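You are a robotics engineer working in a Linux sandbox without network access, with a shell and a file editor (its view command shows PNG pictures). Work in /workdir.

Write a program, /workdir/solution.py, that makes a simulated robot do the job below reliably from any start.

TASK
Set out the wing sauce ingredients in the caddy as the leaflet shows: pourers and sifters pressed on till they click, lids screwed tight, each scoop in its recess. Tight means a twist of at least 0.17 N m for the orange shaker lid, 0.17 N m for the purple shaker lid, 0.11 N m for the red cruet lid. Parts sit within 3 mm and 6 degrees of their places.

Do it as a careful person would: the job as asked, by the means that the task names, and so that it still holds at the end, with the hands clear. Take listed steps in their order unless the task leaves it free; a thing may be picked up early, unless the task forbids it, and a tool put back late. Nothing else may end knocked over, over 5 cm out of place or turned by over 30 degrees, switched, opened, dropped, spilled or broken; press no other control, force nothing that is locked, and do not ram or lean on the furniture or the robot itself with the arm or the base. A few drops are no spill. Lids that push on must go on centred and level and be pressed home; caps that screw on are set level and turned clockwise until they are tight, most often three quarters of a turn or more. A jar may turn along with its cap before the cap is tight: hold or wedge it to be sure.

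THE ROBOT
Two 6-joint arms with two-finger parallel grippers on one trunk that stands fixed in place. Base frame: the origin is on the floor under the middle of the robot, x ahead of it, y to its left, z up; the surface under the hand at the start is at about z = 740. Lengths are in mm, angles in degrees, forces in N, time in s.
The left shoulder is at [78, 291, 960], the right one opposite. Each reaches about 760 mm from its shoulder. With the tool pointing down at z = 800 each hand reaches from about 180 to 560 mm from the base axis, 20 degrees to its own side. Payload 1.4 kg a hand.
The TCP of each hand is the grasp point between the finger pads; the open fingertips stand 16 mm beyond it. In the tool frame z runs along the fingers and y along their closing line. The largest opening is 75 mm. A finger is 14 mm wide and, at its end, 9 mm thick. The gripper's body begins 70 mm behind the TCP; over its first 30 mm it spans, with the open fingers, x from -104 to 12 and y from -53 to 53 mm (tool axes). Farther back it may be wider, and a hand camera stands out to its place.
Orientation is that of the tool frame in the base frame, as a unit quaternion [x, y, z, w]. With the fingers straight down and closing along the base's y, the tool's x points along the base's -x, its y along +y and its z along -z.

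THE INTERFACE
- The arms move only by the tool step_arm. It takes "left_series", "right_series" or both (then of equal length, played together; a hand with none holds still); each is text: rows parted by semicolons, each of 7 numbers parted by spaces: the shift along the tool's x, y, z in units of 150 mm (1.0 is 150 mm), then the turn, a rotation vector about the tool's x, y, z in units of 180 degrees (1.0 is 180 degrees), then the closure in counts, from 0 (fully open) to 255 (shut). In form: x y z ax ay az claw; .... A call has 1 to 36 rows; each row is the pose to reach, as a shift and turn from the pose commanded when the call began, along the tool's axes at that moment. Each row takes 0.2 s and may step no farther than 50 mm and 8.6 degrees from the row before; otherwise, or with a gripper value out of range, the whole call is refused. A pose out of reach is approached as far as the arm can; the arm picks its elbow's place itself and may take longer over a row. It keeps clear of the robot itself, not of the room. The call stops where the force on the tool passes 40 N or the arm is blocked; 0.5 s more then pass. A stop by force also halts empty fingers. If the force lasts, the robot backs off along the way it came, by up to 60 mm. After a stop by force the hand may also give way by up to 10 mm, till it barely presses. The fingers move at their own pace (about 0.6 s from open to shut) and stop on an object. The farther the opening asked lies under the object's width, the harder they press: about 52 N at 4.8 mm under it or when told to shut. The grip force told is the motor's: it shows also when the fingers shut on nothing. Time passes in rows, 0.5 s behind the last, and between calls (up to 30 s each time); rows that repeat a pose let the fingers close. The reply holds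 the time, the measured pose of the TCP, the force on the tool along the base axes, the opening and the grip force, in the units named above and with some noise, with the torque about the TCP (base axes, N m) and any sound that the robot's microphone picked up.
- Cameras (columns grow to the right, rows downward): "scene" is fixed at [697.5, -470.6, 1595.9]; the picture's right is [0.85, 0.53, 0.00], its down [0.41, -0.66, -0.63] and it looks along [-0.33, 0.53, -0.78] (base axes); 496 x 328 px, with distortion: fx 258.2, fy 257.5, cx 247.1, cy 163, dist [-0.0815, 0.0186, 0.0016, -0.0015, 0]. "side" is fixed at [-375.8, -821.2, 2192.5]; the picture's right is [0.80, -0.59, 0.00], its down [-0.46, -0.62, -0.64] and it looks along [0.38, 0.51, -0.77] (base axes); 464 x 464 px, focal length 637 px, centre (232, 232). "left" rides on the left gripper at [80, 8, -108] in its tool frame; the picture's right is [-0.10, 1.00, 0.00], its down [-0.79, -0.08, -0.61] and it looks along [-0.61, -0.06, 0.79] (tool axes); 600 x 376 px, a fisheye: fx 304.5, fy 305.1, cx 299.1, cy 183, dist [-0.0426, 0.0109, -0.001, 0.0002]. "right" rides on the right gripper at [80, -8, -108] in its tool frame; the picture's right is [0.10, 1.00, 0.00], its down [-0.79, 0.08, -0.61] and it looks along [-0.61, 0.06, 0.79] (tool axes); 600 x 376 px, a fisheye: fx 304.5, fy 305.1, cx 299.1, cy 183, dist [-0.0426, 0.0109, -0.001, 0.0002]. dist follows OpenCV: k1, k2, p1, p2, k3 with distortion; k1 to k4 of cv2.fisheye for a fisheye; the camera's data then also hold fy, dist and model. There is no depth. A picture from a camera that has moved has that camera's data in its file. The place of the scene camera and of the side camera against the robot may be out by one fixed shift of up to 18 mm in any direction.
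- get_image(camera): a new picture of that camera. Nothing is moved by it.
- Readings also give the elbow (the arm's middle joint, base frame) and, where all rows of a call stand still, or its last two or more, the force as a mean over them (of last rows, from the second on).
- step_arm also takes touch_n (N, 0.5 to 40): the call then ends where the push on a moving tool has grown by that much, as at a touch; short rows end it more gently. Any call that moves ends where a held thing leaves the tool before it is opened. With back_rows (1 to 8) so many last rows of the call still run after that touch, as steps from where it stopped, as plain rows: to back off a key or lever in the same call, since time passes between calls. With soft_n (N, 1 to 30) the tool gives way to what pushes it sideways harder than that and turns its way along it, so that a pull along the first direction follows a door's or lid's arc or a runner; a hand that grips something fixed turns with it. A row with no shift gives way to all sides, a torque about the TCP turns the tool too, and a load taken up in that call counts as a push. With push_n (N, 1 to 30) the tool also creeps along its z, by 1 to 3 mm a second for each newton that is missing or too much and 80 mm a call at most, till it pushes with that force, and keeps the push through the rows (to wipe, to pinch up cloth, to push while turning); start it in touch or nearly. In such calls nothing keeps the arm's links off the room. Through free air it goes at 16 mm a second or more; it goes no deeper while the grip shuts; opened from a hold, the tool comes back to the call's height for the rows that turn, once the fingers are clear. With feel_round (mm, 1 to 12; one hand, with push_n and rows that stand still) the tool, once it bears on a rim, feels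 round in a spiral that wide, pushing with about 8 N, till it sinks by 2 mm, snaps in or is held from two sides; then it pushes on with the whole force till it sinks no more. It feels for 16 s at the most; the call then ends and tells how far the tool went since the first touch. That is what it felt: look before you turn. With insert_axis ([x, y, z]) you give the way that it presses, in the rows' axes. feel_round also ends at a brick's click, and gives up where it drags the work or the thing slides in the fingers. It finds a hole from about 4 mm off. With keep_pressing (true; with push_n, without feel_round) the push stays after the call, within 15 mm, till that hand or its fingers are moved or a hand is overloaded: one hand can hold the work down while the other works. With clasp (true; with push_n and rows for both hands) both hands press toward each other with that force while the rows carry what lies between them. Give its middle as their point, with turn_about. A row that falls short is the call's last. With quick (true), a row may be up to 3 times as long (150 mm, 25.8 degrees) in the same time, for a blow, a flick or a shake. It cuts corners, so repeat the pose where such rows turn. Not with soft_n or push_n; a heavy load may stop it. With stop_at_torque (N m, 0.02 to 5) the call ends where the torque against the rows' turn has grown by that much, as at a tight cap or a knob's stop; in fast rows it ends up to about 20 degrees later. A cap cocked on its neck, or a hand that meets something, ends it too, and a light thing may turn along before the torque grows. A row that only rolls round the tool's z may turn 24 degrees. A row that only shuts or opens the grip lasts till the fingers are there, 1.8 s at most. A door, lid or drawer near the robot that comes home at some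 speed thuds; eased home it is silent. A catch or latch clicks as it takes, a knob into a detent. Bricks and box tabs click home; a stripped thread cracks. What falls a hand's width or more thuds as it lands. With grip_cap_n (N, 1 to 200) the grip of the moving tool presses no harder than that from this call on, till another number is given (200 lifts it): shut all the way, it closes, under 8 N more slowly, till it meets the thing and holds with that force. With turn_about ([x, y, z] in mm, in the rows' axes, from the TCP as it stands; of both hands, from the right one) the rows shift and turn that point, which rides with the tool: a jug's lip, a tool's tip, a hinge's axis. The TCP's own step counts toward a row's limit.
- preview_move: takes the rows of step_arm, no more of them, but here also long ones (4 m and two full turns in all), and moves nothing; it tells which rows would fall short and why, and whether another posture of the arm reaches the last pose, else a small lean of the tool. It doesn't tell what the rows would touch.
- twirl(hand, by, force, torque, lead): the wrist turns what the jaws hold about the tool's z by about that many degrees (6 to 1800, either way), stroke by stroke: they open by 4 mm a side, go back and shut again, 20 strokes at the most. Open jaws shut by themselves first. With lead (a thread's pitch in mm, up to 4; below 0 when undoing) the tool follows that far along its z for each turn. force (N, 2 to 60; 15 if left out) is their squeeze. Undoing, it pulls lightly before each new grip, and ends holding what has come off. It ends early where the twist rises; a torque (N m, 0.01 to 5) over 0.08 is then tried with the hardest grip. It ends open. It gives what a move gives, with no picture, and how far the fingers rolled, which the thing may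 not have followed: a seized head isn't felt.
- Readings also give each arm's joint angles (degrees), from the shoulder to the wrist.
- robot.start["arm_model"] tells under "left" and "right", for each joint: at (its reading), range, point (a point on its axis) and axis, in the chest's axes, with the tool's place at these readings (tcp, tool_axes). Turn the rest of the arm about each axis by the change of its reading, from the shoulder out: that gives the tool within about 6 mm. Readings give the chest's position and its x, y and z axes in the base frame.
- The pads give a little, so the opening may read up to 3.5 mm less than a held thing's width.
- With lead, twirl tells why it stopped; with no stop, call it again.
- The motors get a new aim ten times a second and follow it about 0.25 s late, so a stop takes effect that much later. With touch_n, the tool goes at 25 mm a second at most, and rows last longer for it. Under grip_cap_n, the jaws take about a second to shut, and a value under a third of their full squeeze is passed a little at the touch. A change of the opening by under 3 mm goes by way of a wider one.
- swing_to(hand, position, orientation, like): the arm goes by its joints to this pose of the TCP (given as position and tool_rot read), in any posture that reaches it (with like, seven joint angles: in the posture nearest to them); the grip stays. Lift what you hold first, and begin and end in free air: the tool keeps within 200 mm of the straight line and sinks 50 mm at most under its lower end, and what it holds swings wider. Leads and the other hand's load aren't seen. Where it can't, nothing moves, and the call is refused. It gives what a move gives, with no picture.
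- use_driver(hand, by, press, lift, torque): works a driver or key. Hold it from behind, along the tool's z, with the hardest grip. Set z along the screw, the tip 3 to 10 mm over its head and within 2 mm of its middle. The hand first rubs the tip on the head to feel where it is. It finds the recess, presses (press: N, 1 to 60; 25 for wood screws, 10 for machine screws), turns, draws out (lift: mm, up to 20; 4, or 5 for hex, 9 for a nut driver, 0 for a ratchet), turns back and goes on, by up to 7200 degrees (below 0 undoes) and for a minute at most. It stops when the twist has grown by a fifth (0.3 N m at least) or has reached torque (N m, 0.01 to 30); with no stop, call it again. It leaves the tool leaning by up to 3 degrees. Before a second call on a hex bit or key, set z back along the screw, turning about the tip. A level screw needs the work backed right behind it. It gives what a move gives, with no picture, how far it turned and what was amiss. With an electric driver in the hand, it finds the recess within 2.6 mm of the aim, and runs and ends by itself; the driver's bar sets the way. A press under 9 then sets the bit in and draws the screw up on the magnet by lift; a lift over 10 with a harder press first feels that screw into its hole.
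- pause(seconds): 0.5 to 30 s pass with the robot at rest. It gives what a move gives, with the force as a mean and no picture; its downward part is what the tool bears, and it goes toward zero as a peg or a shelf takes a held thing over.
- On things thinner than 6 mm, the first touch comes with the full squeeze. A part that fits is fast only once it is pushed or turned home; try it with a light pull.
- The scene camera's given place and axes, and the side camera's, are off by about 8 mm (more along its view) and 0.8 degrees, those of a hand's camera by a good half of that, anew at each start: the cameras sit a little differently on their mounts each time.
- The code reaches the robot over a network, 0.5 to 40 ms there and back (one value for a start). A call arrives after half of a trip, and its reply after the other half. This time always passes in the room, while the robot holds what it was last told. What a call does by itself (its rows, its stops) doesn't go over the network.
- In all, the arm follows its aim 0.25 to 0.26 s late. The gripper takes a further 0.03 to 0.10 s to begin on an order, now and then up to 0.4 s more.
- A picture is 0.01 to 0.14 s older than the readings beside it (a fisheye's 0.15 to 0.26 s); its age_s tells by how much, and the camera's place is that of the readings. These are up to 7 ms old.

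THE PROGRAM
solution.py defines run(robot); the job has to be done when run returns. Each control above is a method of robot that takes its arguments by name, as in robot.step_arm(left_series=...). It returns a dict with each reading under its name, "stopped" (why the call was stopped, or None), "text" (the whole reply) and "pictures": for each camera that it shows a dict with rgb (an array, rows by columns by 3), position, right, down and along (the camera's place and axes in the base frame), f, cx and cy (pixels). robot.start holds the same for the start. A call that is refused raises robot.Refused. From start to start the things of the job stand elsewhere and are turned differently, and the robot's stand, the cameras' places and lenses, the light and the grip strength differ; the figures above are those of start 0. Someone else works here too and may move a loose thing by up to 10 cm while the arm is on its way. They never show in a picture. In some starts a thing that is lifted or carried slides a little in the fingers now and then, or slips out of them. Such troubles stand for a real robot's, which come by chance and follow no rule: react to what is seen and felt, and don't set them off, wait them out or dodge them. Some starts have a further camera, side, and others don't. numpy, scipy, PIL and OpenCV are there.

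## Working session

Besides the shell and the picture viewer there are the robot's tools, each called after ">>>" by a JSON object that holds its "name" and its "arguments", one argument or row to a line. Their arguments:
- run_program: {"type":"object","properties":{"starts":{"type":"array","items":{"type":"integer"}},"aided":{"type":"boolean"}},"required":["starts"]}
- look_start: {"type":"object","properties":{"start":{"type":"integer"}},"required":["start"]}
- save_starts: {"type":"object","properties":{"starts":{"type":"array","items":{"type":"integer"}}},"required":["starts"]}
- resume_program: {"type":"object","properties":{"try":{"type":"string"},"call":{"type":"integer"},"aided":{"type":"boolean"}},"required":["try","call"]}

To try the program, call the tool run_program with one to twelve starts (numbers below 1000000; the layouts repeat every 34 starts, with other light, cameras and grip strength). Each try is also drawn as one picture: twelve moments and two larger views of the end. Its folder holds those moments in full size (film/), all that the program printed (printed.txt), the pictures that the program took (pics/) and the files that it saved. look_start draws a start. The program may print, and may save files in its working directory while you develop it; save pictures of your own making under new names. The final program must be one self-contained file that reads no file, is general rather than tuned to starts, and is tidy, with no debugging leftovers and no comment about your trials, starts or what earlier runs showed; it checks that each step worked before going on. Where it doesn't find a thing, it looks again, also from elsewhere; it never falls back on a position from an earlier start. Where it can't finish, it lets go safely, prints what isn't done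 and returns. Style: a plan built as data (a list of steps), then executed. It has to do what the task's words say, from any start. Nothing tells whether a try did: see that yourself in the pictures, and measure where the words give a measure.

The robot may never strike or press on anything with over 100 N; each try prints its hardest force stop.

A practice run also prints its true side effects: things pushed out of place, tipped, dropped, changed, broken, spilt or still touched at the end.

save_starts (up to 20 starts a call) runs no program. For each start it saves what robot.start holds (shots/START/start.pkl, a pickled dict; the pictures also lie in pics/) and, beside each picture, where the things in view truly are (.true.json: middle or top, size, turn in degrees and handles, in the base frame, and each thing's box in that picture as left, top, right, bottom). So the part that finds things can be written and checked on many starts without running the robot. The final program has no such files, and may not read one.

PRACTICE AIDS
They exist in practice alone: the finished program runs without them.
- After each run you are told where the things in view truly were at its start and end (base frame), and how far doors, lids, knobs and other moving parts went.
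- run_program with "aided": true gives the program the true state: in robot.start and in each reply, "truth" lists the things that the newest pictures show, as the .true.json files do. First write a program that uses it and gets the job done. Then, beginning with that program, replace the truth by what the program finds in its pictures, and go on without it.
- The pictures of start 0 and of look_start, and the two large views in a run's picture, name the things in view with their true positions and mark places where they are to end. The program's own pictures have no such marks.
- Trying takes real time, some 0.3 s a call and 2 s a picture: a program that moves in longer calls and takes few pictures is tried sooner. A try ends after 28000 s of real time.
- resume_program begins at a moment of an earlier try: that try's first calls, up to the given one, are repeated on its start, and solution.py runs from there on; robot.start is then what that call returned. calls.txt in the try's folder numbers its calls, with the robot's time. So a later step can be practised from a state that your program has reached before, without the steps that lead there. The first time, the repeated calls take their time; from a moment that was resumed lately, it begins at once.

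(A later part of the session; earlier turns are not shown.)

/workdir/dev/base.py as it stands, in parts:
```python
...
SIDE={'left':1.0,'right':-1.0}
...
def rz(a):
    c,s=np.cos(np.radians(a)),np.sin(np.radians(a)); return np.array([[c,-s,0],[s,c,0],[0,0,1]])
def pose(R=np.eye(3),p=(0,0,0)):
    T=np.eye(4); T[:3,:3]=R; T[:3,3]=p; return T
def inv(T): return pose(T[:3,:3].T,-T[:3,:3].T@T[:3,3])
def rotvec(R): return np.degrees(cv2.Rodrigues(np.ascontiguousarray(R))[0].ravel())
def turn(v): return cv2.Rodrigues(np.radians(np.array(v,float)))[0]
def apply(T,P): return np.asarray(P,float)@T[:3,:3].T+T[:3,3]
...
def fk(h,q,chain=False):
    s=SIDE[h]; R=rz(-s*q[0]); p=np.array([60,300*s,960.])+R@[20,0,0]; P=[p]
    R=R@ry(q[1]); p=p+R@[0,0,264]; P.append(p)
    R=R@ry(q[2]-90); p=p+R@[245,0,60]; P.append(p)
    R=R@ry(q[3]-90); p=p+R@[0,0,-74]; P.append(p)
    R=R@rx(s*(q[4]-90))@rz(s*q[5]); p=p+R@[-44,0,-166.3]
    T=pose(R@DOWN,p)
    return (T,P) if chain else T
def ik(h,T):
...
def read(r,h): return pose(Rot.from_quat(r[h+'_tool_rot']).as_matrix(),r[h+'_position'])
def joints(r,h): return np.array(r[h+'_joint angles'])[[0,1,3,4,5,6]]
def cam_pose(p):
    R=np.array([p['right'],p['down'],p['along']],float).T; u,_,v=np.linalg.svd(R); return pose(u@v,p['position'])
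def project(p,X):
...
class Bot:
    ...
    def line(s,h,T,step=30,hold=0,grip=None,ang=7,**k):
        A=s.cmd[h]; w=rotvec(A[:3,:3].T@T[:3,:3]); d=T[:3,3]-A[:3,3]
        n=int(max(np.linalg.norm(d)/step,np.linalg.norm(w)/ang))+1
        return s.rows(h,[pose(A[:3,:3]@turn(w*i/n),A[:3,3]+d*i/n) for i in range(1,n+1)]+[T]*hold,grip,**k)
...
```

View /workdir/view/a.png

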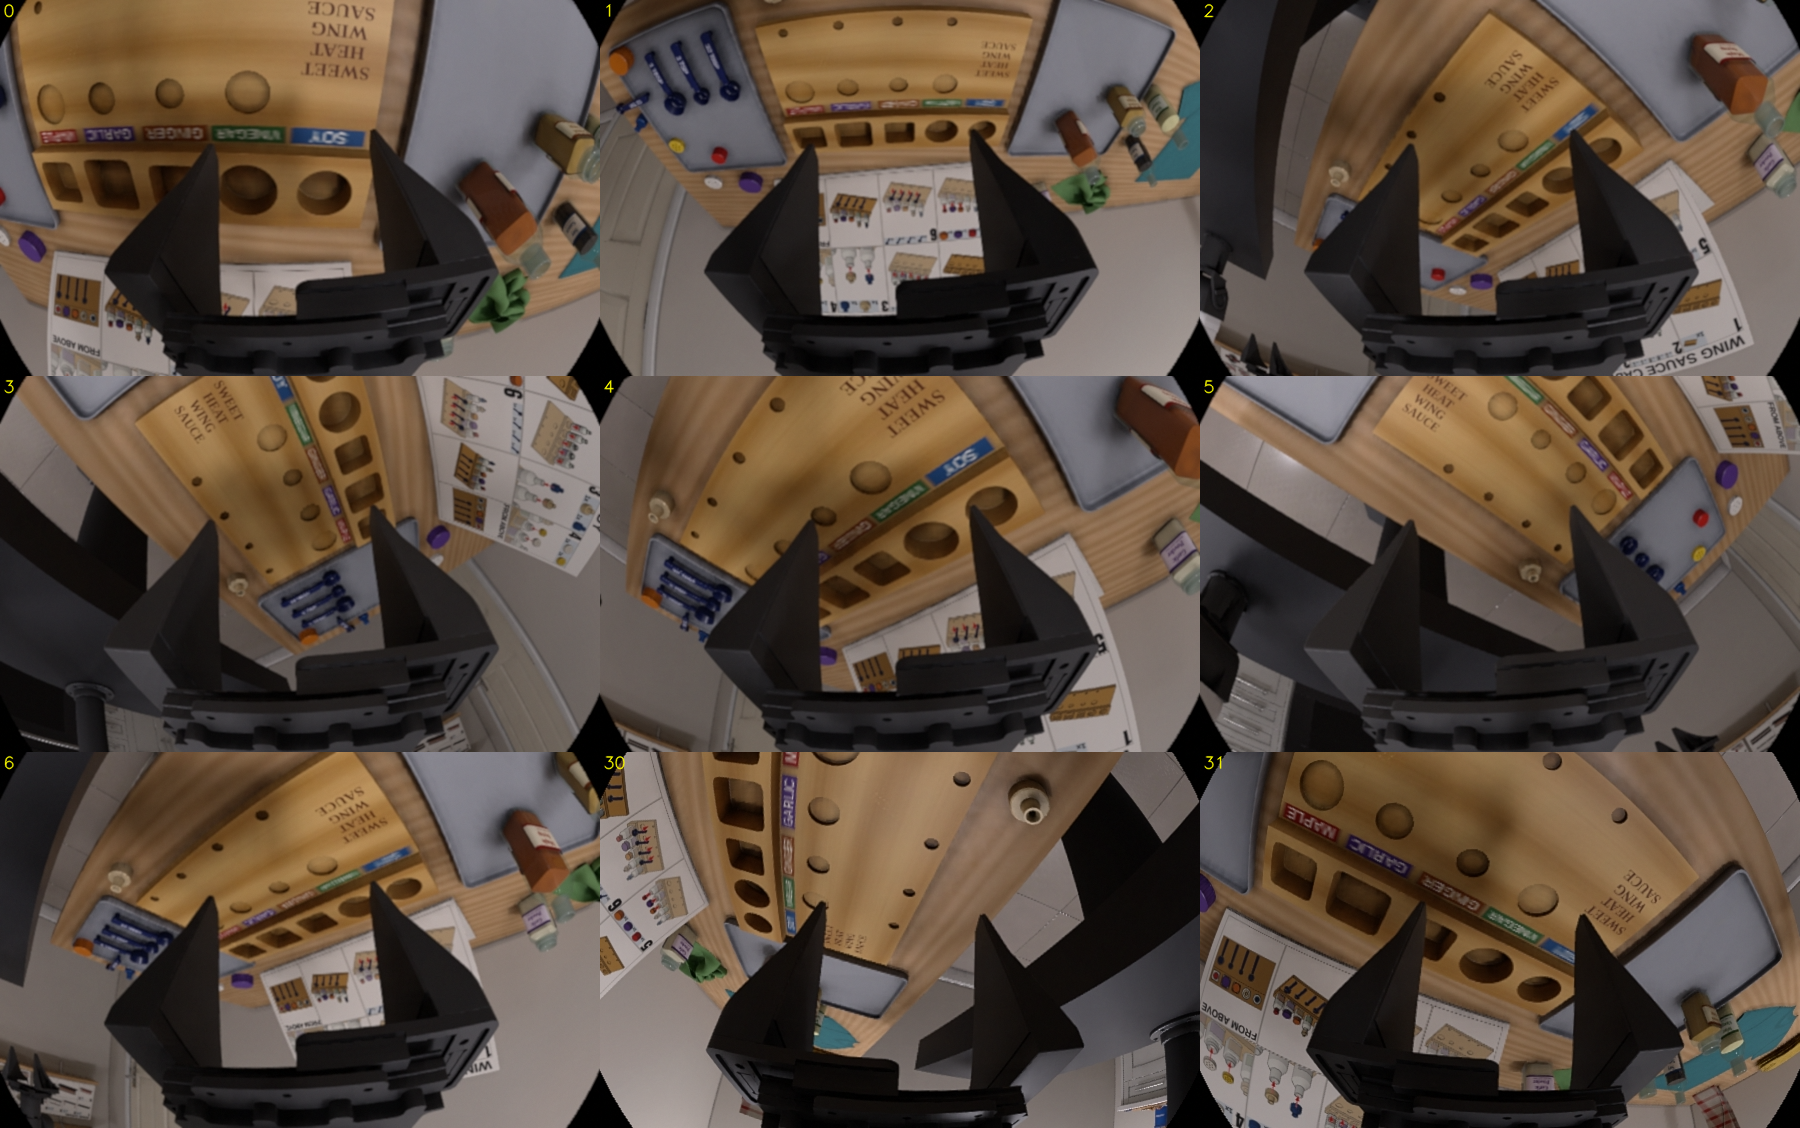

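```bash
cd /workdir; cat >> dev/base.py <<'E'
def ortho(p,C,F,xs,ys,z=0.):
    """picture p from camera pose C resampled on plane z of frame F (rows: ys, columns: xs)"""
    X,Y=np.meshgrid(xs,ys); P=np.stack([X,Y,np.full_like(X,z)],-1)
    uv=project(p,apply(inv(C)@F,P)).astype(np.float32)
    return cv2.remap(p['rgb'],uv[...,0],uv[...,1],cv2.INTER_CUBIC)
def grid(im,xs,ys,step=20):
    im=np.ascontiguousarray(im); o=im.copy()
    for x in range(-1000,1000,step):
        if min(xs)<=x<=max(xs): i=int(np.argmin(abs(xs-x))); cv2.line(o,(i,0),(i,im.shape[0]),(0,255,255),1); cv2.putText(im,str(x),(i+1,10),0,0.35,(255,255,255),1); cv2.putText(o,str(x),(i+1,10),0,0.35,(255,255,255),1)
        if min(ys)<=x<=max(ys): i=int(np.argmin(abs(ys-x))); cv2.line(o,(0,i),(im.shape[1],i),(0,255,255),1); cv2.putText(im,str(x),(0,i-1),0,0.35,(255,255,255),1); cv2.putText(o,str(x),(0,i-1),0,0.35,(255,255,255),1)
    return cv2.addWeighted(im,0.8,o,0.2,0)
E
cat > dev/sfm.py <<'E'
import sys; sys.path[:0]=['/workdir/dev','/workdir/tools']
from base import *; from mont import mont
from scipy.optimize import least_squares
from scipy.sparse import lil_matrix
L=pickle.load(open('runs/005_start14/log.pkl','rb')); P=L['pics']
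F=pose(rz(-90),[400,60,740])
xs=np.arange(-450,450,0.8); ys=np.arange(260,-200,-0.8)
sift=cv2.SIFT_create(contrastThreshold=0.01); K=[]
gm={}
for h in SIDE:
    st=np.array([p['rgb'].max(2) for p in P if p['cam']==h]); gm[h]=cv2.dilate((np.percentile(st,75,axis=0)<62).astype(np.uint8),np.ones((9,9)))
for p in P:
    C=cam_pose(p); o=ortho(p,C,F,xs,ys,12.); m=ortho(dict(p,rgb=(1-gm[p['cam']])*255),C,F,xs,ys,12.); m=cv2.erode(m,np.ones((15,15)))
    kp,de=sift.detectAndCompute(cv2.cvtColor(o,cv2.COLOR_RGB2GRAY),(m>128).astype(np.uint8))
    kp2=np.array([k.pt+(k.size,k.angle) for k in kp]); X=np.c_[xs[0]+0.8*kp2[:,0],ys[0]-0.8*kp2[:,1],np.full(len(kp2),12.)]
    s=(kp2[:,2]<16)&(np.linalg.norm(apply(F,X)-C[:3,3],axis=1)<450)
    K.append((X[s],project(p,apply(inv(C)@F,X[s])),de[s]))
par={}
def find(a):
    while par.setdefault(a,a)!=a: a=par[a]
    return a
bf=cv2.BFMatcher(); pairs=[]
for i in range(len(P)):
    for j in range(i):
        if len(K[i][2])<5 or len(K[j][2])<5: continue
        M=[a for a,b in bf.knnMatch(K[i][2],K[j][2],k=2) if a.distance<0.65*b.distance and np.linalg.norm(K[i][0][a.queryIdx]-K[j][0][a.trainIdx])<50]
        if len(M)<8: continue
        a=np.array([K[i][0][m.queryIdx][:2] for m in M]); b=np.array([K[j][0][m.trainIdx][:2] for m in M])
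        H,inl=cv2.findHomography(a,b,cv2.RANSAC,3)
        if H is None or inl.sum()<8: continue
        for m,k in zip(M,inl.ravel()):
            if k: par[find((i,m.queryIdx))]=find((j,m.trainIdx))
tr={}
for a in list(par): tr.setdefault(find(a),[]).append(a)
tr=[t for t in tr.values() if len(t)>=4 and len({a[0] for a in t})==len(t)]
print(len(tr),sum(map(len,tr)))
ci=np.array([a[0] for t in tr for a in t]); pi=np.array([k for k,t in enumerate(tr) for a in t]); uv=np.array([K[a[0]][1][a[1]] for t in tr for a in t])
X0=np.array([apply(F,np.mean([K[a[0]][0][a[1]] for a in t],0)) for t in tr]); C0=np.array([cam_pose(p) for p in P]); n=len(P)
def cams(x): return np.array([C0[i]@pose(turn(x[6*i+3:6*i+6]),x[6*i:6*i+3]) for i in range(n)])
def res(x):
    C=cams(x)[ci]; X=x[6*n:].reshape(-1,3)[pi]
    Y=np.einsum('nji,nj->ni',C[:,:3,:3],X-C[:,:3,3])
    return np.r_[(project(P[0],Y)-uv).ravel(),(x[:6*n].reshape(-1,6)/[20,20,20,8,8,8]).ravel()]
S=lil_matrix((2*len(ci)+6*n,6*n+3*len(tr)))
for k in range(len(ci)): S[2*k:2*k+2,6*ci[k]:6*ci[k]+6]=1; S[2*k:2*k+2,6*n+3*pi[k]:6*n+3*pi[k]+3]=1
for k in range(6*n): S[2*len(ci)+k,k]=1
r=least_squares(res,np.r_[np.zeros(6*n),X0.ravel()],jac_sparsity=S,loss='soft_l1',f_scale=0.5,x_scale='jac',max_nfev=80)
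e=np.linalg.norm(r.fun[:2*len(ci)].reshape(-1,2),axis=1); print(np.median(e),np.bincount(ci))
C=cams(r.x); pickle.dump((C,r.x[6*n:].reshape(-1,3)),open('dev/sfm.pkl','wb'))
print(r.x[:6*n].reshape(-1,6)[::3]); print([(p['f'],p['cx'],p['cy']) for p in (P[0],P[-1])])
E
time python3 dev/sfm.py
```

```text
932 9401
0.254008462194928 [205  86 161 158 156 115 125 165 197 130 116 249 216 234 123 166 102 179 157  60 187 131 165  87  54 115 121 159 175 184 106 295 147 146 216 254 181 182  80  99 275 184
 186  82  48 202 184  54  53 187 162 182 169 210  91 173 247 115 181 232]
[[  6.04   6.66   4.94   1.71  -0.1    1.49]
 [  4.54  -2.57   1.22  -0.35  -1.46  -0.45]
 [  6.62   1.15  -0.97   1.55  -0.65   0.75]
 [  7.74   6.38   3.58   1.28  -0.53   1.3 ]
 [  4.89   5.5    4.51   1.51  -0.32   1.74]
 [  1.46  -2.8    3.05  -0.97  -1.27  -0.01]
 [  3.6   -1.73   0.45   0.29  -1.17  -0.54]
 [  6.67   3.31   4.51   1.13  -1.29   1.01]
 [  8.3   -1.28   4.16   0.21  -1.58   0.13]
 [  5.39   4.69   4.66   1.51  -0.52   1.51]
 [ -1.16   4.55  -3.39   1.52   0.71  -3.52]
 [ -7.24   2.82   0.16   1.72   2.05  -2.23]
 [  0.55  -1.29   2.57   0.88   0.1   -3.42]
 [ -2.38   6.21   2.44   1.6    0.55  -3.61]
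 [ -0.09  -3.68  -5.78  -1.12   0.19  -3.83]
 [ -3.65  -5.13  -6.94  -1.18   0.33  -3.92]
 [ -2.55   1.28  -7.47   0.15   0.66  -4.26]
 [ -3.4  -16.21  -1.8   -2.36   1.02  -3.59]
 [ -0.38  -0.67  -4.8   -0.48   0.39  -4.11]
 [ -3.12  -9.97  -5.21  -1.52   0.31  -3.53]]
[(304.5, 299.1, 183.0), (304.5, 299.1, 183.0)]
real	0m41.261s
user	1m2.756s
sys	0m1.604s
```

```bash
cd /workdir; cat > dev/sfm2.py <<'E'
import sys; sys.path[:0]=['/workdir/dev','/workdir/tools']
from base import *; from mont import mont
L=pickle.load(open('runs/005_start14/log.pkl','rb')); P=L['pics']
F=pose(rz(-90),[400,60,740]); C,X=pickle.load(open('dev/sfm.pkl','rb'))
X=apply(inv(F),X); s=(abs(X[:,0])<165)&(X[:,1]<40)&(X[:,1]>-100)&(abs(X[:,2]-8)<15)
for it in range(5):
    A=np.c_[X[:,:2],np.ones(len(X))]; w=np.linalg.lstsq(A[s],X[s,2],rcond=None)[0]; e=X[:,2]-A@w; s&=abs(e)<3*e[s].std()
print(w*[57,57,1],s.sum(),e[s].std())
F=F@pose(turn(np.degrees([w[1],-w[0],0])),[0,0,w[2]])
pickle.dump(F,open('dev/F.pkl','wb'))
print(np.histogram(e[abs(e)<40],bins=np.arange(-20,30,1)))
gm={}
for h in SIDE:
    st=np.array([p['rgb'].max(2) for p in P if p['cam']==h]); gm[h]=cv2.dilate((np.percentile(st,75,axis=0)<62).astype(np.uint8),np.ones((9,9)))
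def mosaic(z,xs,ys):
    S=[]
    for p,c in zip(P,C):
        o=ortho(p,c,F,xs,ys,z).astype(np.float32); m=ortho(dict(p,rgb=(1-gm[p['cam']])*255),c,F,xs,ys,z)
        cc=apply(inv(F),c[:3,3]); d=np.sqrt((xs[None]-cc[0])**2+(ys[:,None]-cc[1])**2+cc[2]**2)
        o[(m<128)|(d>300)]=np.nan; S.append(o.astype(np.float16))
    S=np.array(S); return np.nan_to_num(np.array([np.nanmedian(S[:,i].astype(np.float32),0) for i in range(S.shape[1])])).astype(np.uint8)
xs=np.arange(-180,180,0.25); 
ys=np.arange(50,-125,-0.25); a=grid(cv2.convertScaleAbs(mosaic(0,xs,ys),alpha=1.4),xs,ys)
ys=np.arange(125,35,-0.25); b=grid(cv2.convertScaleAbs(mosaic(22,xs,ys),alpha=1.4),xs,ys)
cv2.imwrite('view/a.png',np.vstack([b,a])[...,::-1])
E
time python3 dev/sfm2.py 2>&1 | grep -v -i warn
```

```text
[ 1.39 -0.62 14.25] 672 0.28973631230462155
(array([  2,   2,   4,   0,   2,   2,   2,   3,   1,   1,   3,   4,   6,   4,   6,   8,  10,  11,  30, 358, 340,  31,  16,   4,   2,   1,   2,   1,   2,   2,   4,   1,
         5,   7,   6,   4,   3,   4,   5,   2,   5,   3,   1,   1,   6,   1,   3,   3,   1]), array([-20, -19, -18, -17, -16, -15, -14, -13, -12, -11, -10,  -9,  -8,  -7,  -6,  -5,  -4,  -3,  -2,  -1,   0,   1,   2,   3,   4,   5,   6,   7,   8,   9,  10,  11,
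        12,  13,  14,  15,  16,  17,  18,  19,  20,  21,  22,  23,  24,  25,  26,  27,  28,  29]))
real	0m43.145s
user	0m38.071s
sys	0m7.656s
```

View /workdir/view/a.png

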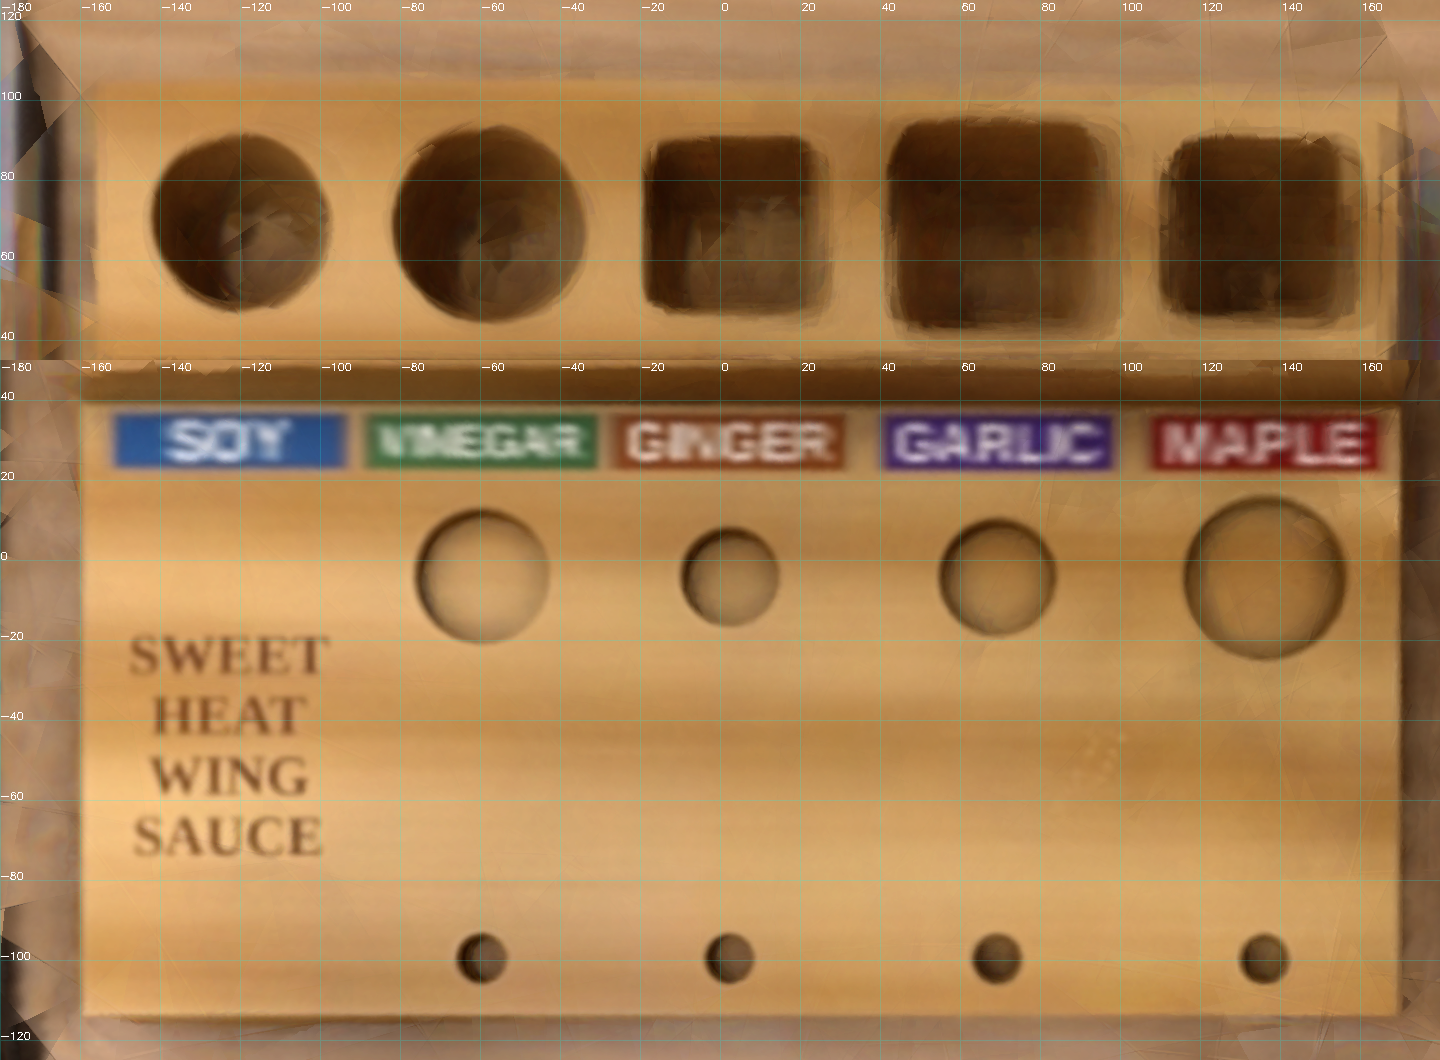

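```bash
cd /workdir; cat > dev/caddyfit.py <<'E'
import sys; sys.path[:0]=['/workdir/dev','/workdir/tools']
from base import *; from mont import mont
from scipy.optimize import least_squares
from scipy.sparse import lil_matrix
L=pickle.load(open('runs/005_start14/log.pkl','rb')); P=L['pics']
C,X=pickle.load(open('dev/sfm.pkl','rb')); F=pickle.load(open('dev/F.pkl','rb'))
C=np.array([inv(F)@c for c in C]); C[:,:3,3]=(C[:,:3,3]-[4.75,-113.8,0])*0.983+[0,-110,14]
gm={}
for h in SIDE:
    st=np.array([p['rgb'].max(2) for p in P if p['cam']==h]); gm[h]=cv2.dilate((np.percentile(st,75,axis=0)<62).astype(np.uint8),np.ones((9,9)))
par=dict(h1=14,ly=30.8,lw=57,lh=13.6,by=-2,fy=-96,fd=12.4,wy=70,cr=7,sy=40,front=-110,back=110)
for i,v in enumerate([-125.3,-63.4,-2.5,63.4,129]): par['x%d'%i]=v; par['lx%d'%i]=v
for i,v in enumerate([44,49,45,54,48]): par['w%d'%i]=v
for i,v in enumerate([33,24.6,28.8,40.3]): par['b%d'%(i+1)]=v
names=list(par)
def circle(x,y,z,d,n):
    a=np.arange(n)*2*np.pi/n; N=np.c_[np.cos(a),np.sin(a),0*a]; return N*d/2+[x,y,z],N
def rect(x,y,z,w,h,r,nw,nh):
    Ps=[];Ns=[]
    for k,(a,b,n) in enumerate(((w,h,nh),(h,w,nw))*2):
        R=rz(90*k); t=np.linspace(-1,1,n)*(b/2-max(r,2)); Ps.append(np.c_[np.full(n,a/2),t,0*t]@R.T); Ns.append(np.tile(R[:,0],(n,1)))
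        if r: n_=R@[.7071,.7071,0]; Ps.append([R@[a/2-r,b/2-r,0]+r*n_]); Ns.append([n_])
    return np.vstack(Ps)+[x,y,z],np.vstack(Ns)
def model(v):
    p=dict(zip(names,v)); out=[]
    for i in range(5):
        x=p['x%d'%i]; w=p['w%d'%i]
        out.append((*rect(p['lx%d'%i],p['ly'],p['h1'],p['lw'],p['lh'],0,12,3),[1,0,0] if i!=4 and i!=2 else [0,1,0]))
        out.append((*(circle(x,p['wy'],34,w,28) if i<2 else rect(x,p['wy'],34,w,w,p['cr'],6,6)),[.5,.5,0]))
        if i: out+= [(*circle(x,p['by'],p['h1'],p['b%d'%i],20),[.5,.5,0]),(*circle(x,p['fy'],p['h1'],p['fd'],12),[.5,.5,0])]
    t=np.linspace(-155,155,30); o=0*t
    out.append((np.c_[t,o+p['front'],o+p['h1']],np.c_[o,o+1,o],[.6,.3,-.9]))
    out.append((np.c_[t,o+p['back'],o+34],np.c_[o,o-1,o],[.6,.3,-.9]))
    out.append((np.c_[t,o+p['sy'],o+34],np.c_[o,o+1,o],[.5,.5,0]))
    t=np.linspace(-104,104,20); o=0*t
    for s in(1,-1): out.append((np.c_[o+162*s,t,np.where(t>40,34,p['h1'])],np.c_[o-s,o,o],[.6,.3,-.9]))
    return np.vstack([o[0] for o in out]),np.vstack([o[1] for o in out]),np.vstack([np.tile(o[2],(len(o[0]),1)) for o in out]),np.concatenate([[k]*len(o[0]) for k,o in enumerate(out)])
def measure(p,c,X,N,D,rng):
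    A=inv(c); uv=project(p,apply(A,X)); t=project(p,apply(A,X+0.1*np.cross(N,[0,0,1])))-uv; n=np.c_[t[:,1],-t[:,0]]; n/=np.linalg.norm(n,axis=1)[:,None]
    n*=np.sign(((project(p,apply(A,X+0.1*N))-uv)*n).sum(1))[:,None]
    s=np.arange(-rng-1,rng+1.01,0.25); G=(uv[:,None]+s[None,:,None]*n[:,None]).astype(np.float32)
    im=cv2.GaussianBlur(p['rgb'].astype(np.float32),(0,0),0.6); pr=(cv2.remap(im,G[...,0],G[...,1],cv2.INTER_CUBIC)*D[:,None]).sum(2)
    g=pr[:,6:]-pr[:,:-6]; k=np.clip(g.argmax(1),1,g.shape[1]-2); i=np.arange(len(k)); a,b,c_=g[i,k-1],g[i,k],g[i,k+1]
    off=s[3:-3][k]+0.25*np.clip(0.5*(a-c_)/(a-2*b+c_-1e-6),-1,1)
    bad=cv2.remap(gm[p['cam']],G[...,0],G[...,1],cv2.INTER_NEAREST,borderValue=1).any(1)
    good=~bad&(b>7)&(b>=a)&(b>=c_)&(np.linalg.norm(uv-[299,183],axis=1)<310)
    return np.flatnonzero(good),(uv+off[:,None]*n)[good],n[good]
v=np.array(list(par.values()),float); n=len(P); m=len(v)
for rng in(3,2,1.5):
    X,N,D,g=model(v); M=[measure(p,c,X,N,D,rng) for p,c in zip(P,C)]
    ci=np.concatenate([[i]*len(a[0]) for i,a in enumerate(M)]); pi,uv,nn=[np.concatenate([a[k] for a in M]) for k in range(3)]
    def cams(x): return np.array([C[i]@pose(turn(x[m+6*i+3:m+6*i+6]),x[m+6*i:m+6*i+3]) for i in range(n)])
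    def res(x):
        c=cams(x)[ci]; Y=np.einsum('nji,nj->ni',c[:,:3,:3],model(x[:m])[0][pi]-c[:,:3,3]); 
        return np.r_[((project(P[0],Y)-uv)*nn).sum(1),10*(x[names.index('front')]+x[names.index('back')])]
    S=lil_matrix((len(ci)+1,m+6*n)); S[:,:m]=1
    for i in range(n): S[np.flatnonzero(ci==i)[0]:np.flatnonzero(ci==i)[-1]+1,m+6*i:m+6*i+6]=1
    r=least_squares(res,np.r_[v,np.zeros(6*n)],jac_sparsity=S,loss='cauchy',f_scale=0.4,x_scale='jac',max_nfev=25)
    v=r.x[:m]; C=cams(r.x); print(len(ci),np.median(abs(r.fun)),{k:round(float(x),2) for k,x in zip(names,v)})
print(np.array([[k,(g[pi]==k).sum()/(g==k).sum(),np.median(r.fun[:-1][g[pi]==k]),np.median(abs(r.fun[:-1][g[pi]==k]))] for k in range(g.max()+1)]).T)
pickle.dump(C,open('dev/C14.pkl','wb'))
E
time python3 dev/caddyfit.py
```

```text
21563 0.2633461955363225 {'h1': 14.96, 'ly': 30.82, 'lw': 56.55, 'lh': 13.76, 'by': -2.2, 'fy': -95.87, 'fd': 11.94, 'wy': 70.84, 'cr': 6.82, 'sy': 37.64, 'front': -109.94, 'back': 106.79, 'x0': -123.78, 'lx0': -125.05, 'x1': -63.25, 'lx1': -63.38, 'x2': -2.5, 'lx2': -2.64, 'x3': 63.18, 'lx3': 63.24, 'x4': 128.84, 'lx4': 129.02, 'w0': 42.7, 'w1': 47.75, 'w2': 43.18, 'w3': 51.93, 'w4': 46.06, 'b1': 33.32, 'b2': 24.44, 'b3': 29.11, 'b4': 40.7}
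23021 0.24810750732054604 {'h1': 16.21, 'ly': 30.54, 'lw': 56.42, 'lh': 13.77, 'by': -2.36, 'fy': -95.84, 'fd': 11.9, 'wy': 71.46, 'cr': 6.73, 'sy': 37.81, 'front': -109.86, 'back': 106.78, 'x0': -123.71, 'lx0': -124.75, 'x1': -63.05, 'lx1': -63.25, 'x2': -2.48, 'lx2': -2.61, 'x3': 63.05, 'lx3': 63.07, 'x4': 128.59, 'lx4': 128.74, 'w0': 42.94, 'w1': 47.77, 'w2': 43.06, 'w3': 51.85, 'w4': 46.04, 'b1': 33.26, 'b2': 24.39, 'b3': 29.07, 'b4': 40.66}
23451 0.2014906930393447 {'h1': 17.28, 'ly': 30.25, 'lw': 56.36, 'lh': 13.74, 'by': -2.65, 'fy': -95.88, 'fd': 11.83, 'wy': 71.96, 'cr': 6.85, 'sy': 38.17, 'front': -109.88, 'back': 107.33, 'x0': -124.08, 'lx0': -124.36, 'x1': -62.82, 'lx1': -63.01, 'x2': -2.35, 'lx2': -2.51, 'x3': 63.04, 'lx3': 63.07, 'x4': 128.35, 'lx4': 128.63, 'w0': 43.11, 'w1': 48.09, 'w2': 43.33, 'w3': 52.07, 'w4': 46.2, 'b1': 33.19, 'b2': 24.34, 'b3': 28.99, 'b4': 40.54}
[[ 0.    1.    2.    3.    4.    5.    6.    7.    8.    9.   10.   11.   12.   13.   14.   15.   16.   17.   18.   19.   20.   21.   22.  ]
 [46.67 43.43 52.43 47.64 50.7  40.17 44.87 48.43 55.55 48.08 45.   47.36 51.5  39.92 33.57 40.07 36.3  33.92 33.4  28.77 48.37 29.7  34.25]
 [ 0.05  0.    0.07  0.01 -0.01 -0.   -0.05  0.02 -0.01  0.01 -0.02  0.01 -0.01  0.05 -0.13  0.04 -0.    0.06  0.01  0.04 -0.01 -0.45 -0.65]
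 [ 0.26  0.16  0.17  0.18  0.16  0.19  0.18  0.19  0.15  0.21  0.2   0.22  0.15  0.21  0.24  0.23  0.15  0.22  0.24  0.21  0.19  0.54  0.71]]
real	0m39.666s
user	0m47.376s
sys	0m0.835s
```

```bash
cd /workdir; python3 - <<'E'
s=open('dev/caddyfit.py').read()
a=s.index("    S=lil_matrix((len(ci)+1"); b=s.index("    v=r.x[:m]; C=cams")
s=s[:a]+'''    x=np.r_[v,np.zeros(6*n)]
    for it in range(3):
        f=res(x); J=np.zeros((len(f),len(x)))
        for k in range(m): d=x.copy(); d[k]+=1e-3; J[:,k]=(res(d)-f)/1e-3
        for k in range(6):
            d=x.copy(); d[m+k::6]+=1e-3; J[np.arange(len(ci)),m+6*ci+k]=((res(d)-f)/1e-3)[:-1]
        w=1/(1+(f/0.4)**2); w[-1]=1; x=x-np.linalg.solve(J.T@(J*w[:,None])+1e-3*np.eye(len(x)),J.T@(w*f))
    class r: pass
    r.x=x; r.fun=res(x)
'''+s[b:]
s=s.replace("for rng in(3,2,1.5)","for rng in(3,3,3,2,2,2,1.5,1.5)").replace("v=r.x[:m]; C=cams(r.x); print(","v=r.x[:m]; C=cams(r.x)\n    if rng<2: print(")
open('dev/caddyfit.py','w').write(s)
E
time python3 dev/caddyfit.py
```

```text
23901 0.17159117621965864 {'h1': 18.25, 'ly': 31.28, 'lw': 56.55, 'lh': 13.82, 'by': -1.78, 'fy': -95.65, 'fd': 11.97, 'wy': 74.08, 'cr': 6.99, 'sy': 40.0, 'front': -109.76, 'back': 109.76, 'x0': -125.74, 'lx0': -125.52, 'x1': -63.79, 'lx1': -63.76, 'x2': -2.88, 'lx2': -2.87, 'x3': 62.99, 'lx3': 63.04, 'x4': 128.83, 'lx4': 128.98, 'w0': 43.56, 'w1': 48.65, 'w2': 43.81, 'w3': 52.58, 'w4': 46.7, 'b1': 33.35, 'b2': 24.46, 'b3': 29.17, 'b4': 40.79}
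23904 0.171239430047327 {'h1': 18.25, 'ly': 31.27, 'lw': 56.54, 'lh': 13.82, 'by': -1.79, 'fy': -95.65, 'fd': 11.98, 'wy': 74.08, 'cr': 7.0, 'sy': 40.0, 'front': -109.77, 'back': 109.77, 'x0': -125.75, 'lx0': -125.51, 'x1': -63.78, 'lx1': -63.76, 'x2': -2.88, 'lx2': -2.86, 'x3': 63.0, 'lx3': 63.04, 'x4': 128.84, 'lx4': 128.97, 'w0': 43.57, 'w1': 48.65, 'w2': 43.81, 'w3': 52.57, 'w4': 46.7, 'b1': 33.35, 'b2': 24.47, 'b3': 29.16, 'b4': 40.78}
[[ 0.    1.    2.    3.    4.    5.    6.    7.    8.    9.   10.   11.   12.   13.   14.   15.   16.   17.   18.   19.   20.   21.   22.  ]
 [47.03 45.39 52.67 48.89 50.65 40.08 44.73 49.89 55.6  47.83 45.23 49.39 51.45 39.83 33.63 42.36 36.4  33.92 33.53 28.93 49.2  31.8  39.55]
 [ 0.05  0.02  0.07  0.01  0.01  0.02 -0.06  0.03  0.01  0.01 -0.02  0.02  0.01  0.04 -0.12  0.03  0.    0.05 -0.01 -0.   -0.    0.05  0.03]
 [ 0.25  0.15  0.15  0.14  0.15  0.16  0.16  0.17  0.15  0.16  0.17  0.18  0.15  0.18  0.21  0.18  0.15  0.21  0.2   0.2   0.15  0.23  0.22]]
real	0m16.661s
user	0m20.711s
sys	0m1.315s
```

```bash
cd /workdir; cat > dev/errfit.py <<'E'
import sys; sys.path[:0]=['/workdir/dev','/workdir/tools']
from base import *
from scipy.optimize import least_squares
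np.set_printoptions(precision=3)
MN={}
for h in SIDE:
    Ms=[]
    for s in range(34):
        st=pickle.load(open(f'/workdir/shots/{s}/start.pkl','rb')); Ms.append(inv(read(st,h))@cam_pose(st['pictures'][h]))
    Ms=np.array(Ms); R=Rot.from_matrix(Ms[:,:3,:3]); print(h,Ms[:,:3,3].mean(0),Ms[:,:3,3].std(0),R.mean().as_rotvec(degrees=True),(R*R.mean().inv()).as_rotvec(degrees=True).std(0)); print(R.mean().as_matrix())
    MN[h]=pose(R.mean().as_matrix(),Ms[:,:3,3].mean(0))
print([ (pickle.load(open(f'/workdir/shots/{s}/start.pkl','rb'))['pictures']['left']['cx']) for s in range(5)])
L=pickle.load(open('runs/005_start14/log.pkl','rb')); P=L['pics']; C=pickle.load(open('dev/C14.pkl','rb')); F=pose(rz(-90),[400,60,740])
np.set_printoptions(precision=2)
for h in SIDE:
    I=[i for i,p in enumerate(P) if p['cam']==h]
    Q=np.array([ik(h,cam_pose(P[i])@inv(MN[h])) for i in I]); print('q-qread',(Q-[joints(P[i]['r'],h) for i in I]).std(0))
    def feats(q):
        T,ch=fk(h,q,True); a=rz(-SIDE[h]*q[0])[:,0]; g=apply(T,[-44,0,-100])
        return np.array([(g-c)@a/300 for c in ch[:3]]),np.array([(ch[2]-c)@a/300 for c in ch[:2]])
    def res(x,mode):
        out=[]
        for i,q in zip(I,Q):
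            qq=q+x[:6]
            if mode>0: f,f2=feats(q); qq[1:4]+=x[12:15]*f
            if mode>1: qq=qq+x[15:21]*(q-Q.mean(0))/100
            D=inv(fk(h,qq)@MN[h]@pose(turn(x[9:12]),x[6:9]))@F@C[i]; out.append(np.r_[D[:3,3],rotvec(D[:3,:3])*4])
        return np.r_[np.ravel(out),x*0.02]
    for mode in(0,1,2):
        r=least_squares(res,np.zeros(21),args=(mode,)); e=r.fun[:-21].reshape(-1,6)/[1,1,1,4,4,4]; print(h,mode,r.x,e.std(0))
    dq=np.array([ik(h,F@C[i]@inv(MN[h]@pose(turn(r.x[9:12]),r.x[6:9]))) for i in I])-Q
    prev=np.vstack([Q[:1],Q[:-1]]); 
    for k in range(len(I)): print(Q[k].round(0),dq[k],np.sign(Q[k]-prev[k]).astype(int))
E
python3 dev/errfit.py
```

```text
left [  79.696    7.9   -108.395] [0.628 0.525 0.249] [-28.461 -31.325  91.789] [0.061 0.06  0.064]
[[-0.098 -0.787 -0.609]
 [ 0.995 -0.078 -0.059]
 [-0.001 -0.612  0.791]]
right [  79.666   -7.662 -108.216] [0.856 0.641 0.803] [-30.57  -27.708  81.105] [0.062 0.06  0.047]
[[ 0.097 -0.787 -0.609]
 [ 0.995  0.077  0.06 ]
 [-0.    -0.612  0.791]]
[299.1, 299.1, 299.1, 299.1, 299.1]
q-qread [0.04 0.06 0.08 0.08 0.04 0.05]
left 0 [ 0.    1.05 -0.83  1.58  1.11 -1.88  1.74  6.03  4.32 -0.05  0.74 -0.04  0.    0.    0.    0.    0.    0.    0.    0.    0.  ] [1.8  1.8  1.15 0.23 0.2  0.2 ]
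left 1 [ 0.03  1.38 -4.9   1.71  1.13 -3.13 -0.7   6.32  3.64 -0.01  1.52 -1.06 -0.13  4.44 -3.22  0.    0.    0.    0.    0.    0.  ] [1.72 1.11 1.2  0.26 0.2  0.19]
left 2 [ 0.09  2.24 -5.27  1.49  1.13 -2.25  1.2   6.74  2.47  0.1   1.   -0.41 -0.8   4.95 -3.66 -1.25  0.97  0.2   0.1   1.59 -0.07] [1.34 1.18 1.03 0.24 0.23 0.22]
[20. 37. 85. 61. 88. 30.] [ 0.12  1.21 -1.55  1.74  1.05 -1.88] [0 0 0 0 0 0]
[ 54.   4.  96.  68. 105.  58.] [ 0.28  1.35 -0.27  1.06  1.62 -2.07] [ 1 -1  1  1  1  1]
[ 19.  -2. 120.  50.  82. -25.] [ 0.44  1.07 -0.26  0.46  0.93 -1.92] [-1 -1  1 -1 -1 -1]
[ 22.  -3. 113.  49.  78. -83.] [ 0.11  1.3  -0.57  1.01  0.99 -2.08] [ 1 -1 -1 -1 -1 -1]
[ 21.  18. 109.  39.  83. -13.] [ 0.31  1.03 -0.89  1.39  1.04 -2.09] [-1  1 -1 -1  1  1]
[ 36.  -0. 105.  64.  88. -96.] [ 0.04  1.53 -0.83  1.33  1.09 -2.19] [ 1 -1 -1  1  1 -1]
[ 28. -20. 140.  33.  86.  -2.] [ 0.55  1.3   0.03  0.14  1.29 -2.14] [-1 -1  1 -1 -1  1]
[35. 56. 48. 81. 86. -5.] [-0.18  2.07 -2.8   2.2   1.21 -2.1 ] [ 1  1 -1  1 -1 -1]
[ 32.  18.  89.  73.  89. -32.] [ 0.31  1.2  -0.78  1.17  0.99 -1.92] [-1 -1  1 -1  1 -1]
[48. 44. 68. 71. 91.  0.] [-0.25  1.56 -1.34  1.45  1.27 -2.36] [ 1  1 -1 -1  1  1]
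[ 33. -14. 131.  34.  97.  20.] [ 0.53  1.19 -0.1   0.57  1.24 -2.3 ] [-1 -1  1 -1  1  1]
[36. 28. 93. 52. 86. 17.] [-0.12  1.26 -1.03  1.45  1.38 -2.23] [ 1  1 -1  1 -1 -1]
[31. 48. 64. 66. 91. 28.] [ 0.14  1.75 -2.24  2.17  1.06 -2.29] [-1  1 -1  1  1  1]
[29. 39. 79. 69. 92. 48.] [ 0.26  1.56 -1.87  1.69  1.16 -1.98] [-1 -1  1  1  1  1]
[ 22. -10. 117.  59.  87. -17.] [ 0.66  0.88  0.21  0.16  1.09 -1.7 ] [-1 -1  1 -1 -1 -1]
[ 25.  -9. 127.  41.  86. -96.] [ 0.01  1.51 -0.67  0.99  0.91 -2.28] [ 1  1  1 -1 -1 -1]
[ 38.  28.  99.  43.  86. -26.] [-0.31  1.37 -1.12  1.65  1.1  -2.49] [ 1  1 -1  1  1  1]
[ 24.   6. 106.  59.  93.  39.] [ 0.64  1.1  -0.76  1.22  1.19 -1.76] [-1 -1  1  1  1  1]
[ 16. -17. 140.  34.  67. -55.] [ 0.63  1.33 -0.04  0.01  1.06 -1.77] [-1 -1  1 -1 -1 -1]
[ 60.   6. 104.  58. 110.  89.] [-0.06  1.57 -0.44  1.08  1.6  -2.45] [ 1  1 -1  1  1  1]
[43. 32. 90. 43. 95. 23.] [ 0.07  1.35 -0.9   1.43  1.33 -2.55] [-1  1 -1 -1 -1 -1]
[ 44.  48.  66.  55. 100. -25.] [-0.18  1.84 -2.03  2.3   1.05 -2.57] [ 1  1 -1  1  1 -1]
[32. 21. 92. 55. 89. 12.] [ 0.37  1.15 -0.77  1.34  1.35 -2.14] [-1 -1  1  1 -1  1]
[ 46.  41.  66.  59.  92. -35.] [-0.34  1.72 -1.57  2.    0.99 -2.6 ] [ 1  1 -1  1  1 -1]
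[ 41.  53.  44.  71.  82. -51.] [ 0.06  3.09 -4.35  3.63  1.29 -2.48] [-1  1 -1  1 -1 -1]
[ 45.  40.  62.  83.  88. -16.] [-0.17  1.71 -1.53  1.49  1.26 -2.08] [ 1 -1  1  1  1  1]
[ 40.  14. 104.  54.  90. -12.] [ 0.22  1.25 -0.57  1.06  1.3  -2.21] [-1 -1  1 -1  1  1]
[26. 51. 56. 68. 90. 17.] [ 0.26  1.9  -2.63  2.42  1.08 -2.16] [-1  1 -1  1 -1  1]
[ 41.  47.  60.  70.  90. -10.] [-0.22  1.83 -1.94  2.05  1.09 -2.37] [ 1 -1  1  1  1 -1]
[ 19.  -6. 130.  33.  82. -23.] [ 0.44  1.22 -0.39  0.66  1.01 -2.05] [-1 -1  1 -1 -1 -1]
q-qread [0.04 0.11 0.23 0.13 0.04 0.05]
right 0 [ 1.44 -0.77  1.99 -3.01  2.01 -1.49 -1.84 -2.67 -2.35 -0.33  0.04 -0.2   0.    0.    0.    0.    0.    0.    0.    0.    0.  ] [1.44 2.21 0.98 0.22 0.13 0.28]
right 1 [ 1.43 -3.92  4.03 -2.9   2.04 -1.66 -1.45 -5.    0.59 -0.27 -0.01  0.    1.83 -2.18  3.22  0.    0.    0.    0.    0.    0.  ] [1.19 0.91 1.07 0.19 0.16 0.22]
right 2 [ 1.44 -3.52  4.09 -3.11  2.05 -2.4   0.25 -4.09 -0.13 -0.28 -0.47  0.58  1.59 -2.03  2.87 -0.52 -0.44 -0.65 -0.38 -0.34 -0.05] [1.16 0.89 1.03 0.19 0.15 0.22]
[ 44.  14. 111.  39.  77. -53.] [ 1.73 -1.33  1.62 -2.46  2.26 -2.1 ] [0 0 0 0 0 0]
[48. 63. 35. 78. 91. 22.] [ 1.09 -2.39  5.23 -4.59  1.86 -2.39] [ 1  1 -1  1  1  1]
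[ 47.  54.  56.  60.  87. -13.] [ 1.4  -1.38  3.13 -3.5   2.12 -2.45] [-1 -1  1 -1 -1 -1]
[ 49.  38.  87.  32.  86. -79.] [ 1.25 -0.79  1.8  -2.6   2.15 -2.57] [ 1 -1  1 -1 -1 -1]
[ 37.  18. 107.  27.  93.   8.] [ 1.64 -1.61  2.14 -2.48  2.07 -2.6 ] [-1 -1  1 -1  1  1]
[44. 46. 62. 72. 90. 50.] [ 1.08 -1.48  2.97 -3.43  1.81 -2.34] [ 1  1 -1  1 -1  1]
[ 53.  50.  55.  66.  88. -30.] [ 1.29 -1.08  2.58 -3.18  2.12 -2.28] [ 1  1 -1 -1 -1 -1]
[50. 31. 81. 51. 92. 38.] [ 1.74 -0.97  1.93 -2.65  2.18 -2.35] [-1 -1  1 -1  1  1]
[ 29.  15. 112.  28.  68. -58.] [ 1.45 -1.73  2.08 -2.59  2.02 -2.56] [-1 -1  1 -1 -1 -1]
[ 46.  47.  38.  79.  83. -60.] [ 1.36 -2.11  4.22 -3.92  1.85 -2.39] [ 1  1 -1  1  1 -1]
[ 52.  39.  78.  39. 109.  26.] [ 1.36 -0.82  1.98 -2.52  2.25 -2.49] [ 1 -1  1 -1  1  1]
[37. 32. 94. 47. 86. 33.] [ 1.42 -1.52  2.4  -3.01  2.02 -2.28] [-1 -1  1  1 -1  1]
[38. 14. 99. 44. 91.  8.] [ 1.58 -1.43  1.89 -2.44  2.16 -2.27] [ 1 -1  1 -1  1 -1]
[ 43.   3. 120.  25.  79. -59.] [ 1.9  -1.32  1.37 -2.    2.67 -2.3 ] [ 1 -1  1 -1 -1 -1]
[ 31.   4. 111.  43.  68. -60.] [ 1.78 -1.86  1.78 -2.36  2.22 -2.16] [-1  1 -1  1 -1 -1]
[ 36.  20. 110.  24.  88.   9.] [ 1.28 -1.62  2.2  -2.65  2.11 -2.63] [ 1  1 -1 -1  1  1]
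[54. 39. 62. 67. 91. -5.] [ 1.58 -0.91  2.06 -2.77  2.06 -2.19] [ 1  1 -1  1  1 -1]
[ 27.   0. 126.  24.  71. -25.] [ 1.52 -2.02  1.78 -2.09  2.07 -2.47] [-1 -1  1 -1 -1 -1]
[ 25.   6. 121.  28.  71. -21.] [ 1.49 -2.11  2.03 -2.34  1.95 -2.55] [-1  1 -1  1  1  1]
[ 54.  31.  84.  52.  90. -25.] [ 1.52 -0.66  1.42 -2.35  2.12 -2.19] [ 1  1 -1  1  1 -1]
[50. 41. 47. 73. 92.  9.] [ 1.75 -1.61  3.13 -3.19  2.16 -2.35] [-1  1 -1  1  1  1]
[41. 50. 52. 59. 81. 51.] [ 1.28 -2.07  4.02 -3.81  2.04 -2.73] [-1  1  1 -1 -1  1]
[ 44.  49.  62.  48.  79. -20.] [ 1.14 -1.47  3.12 -3.44  2.21 -2.66] [ 1 -1  1 -1 -1 -1]
[ 54.  40.  78.  48.  90. -15.] [ 1.45 -0.74  1.8  -2.65  2.12 -2.41] [ 1 -1  1  1  1  1]
[ 35.   9. 101.  46.  84. -10.] [ 1.79 -1.69  1.96 -2.43  2.22 -2.26] [-1 -1  1 -1 -1  1]
[ 45.  34.  74.  76.  88. -23.] [ 1.56 -1.14  1.97 -2.99  1.77 -1.81] [ 1  1 -1  1  1 -1]
[41. 39. 68. 70. 92. 53.] [ 1.52 -1.64  2.87 -3.18  1.75 -2.22] [-1  1 -1 -1  1  1]
[ 46.  28. 102.  32.  91.  31.] [ 1.34 -1.11  1.93 -2.66  2.22 -2.44] [ 1 -1  1 -1 -1 -1]
[36. 34. 76. 53. 87.  1.] [ 1.4  -1.6   2.57 -2.93  2.04 -2.42] [-1  1 -1  1 -1 -1]
[ 49.  44.  62.  76.  90. -20.] [ 1.42 -1.03  2.13 -2.94  1.84 -1.96] [ 1  1 -1  1  1 -1]
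```

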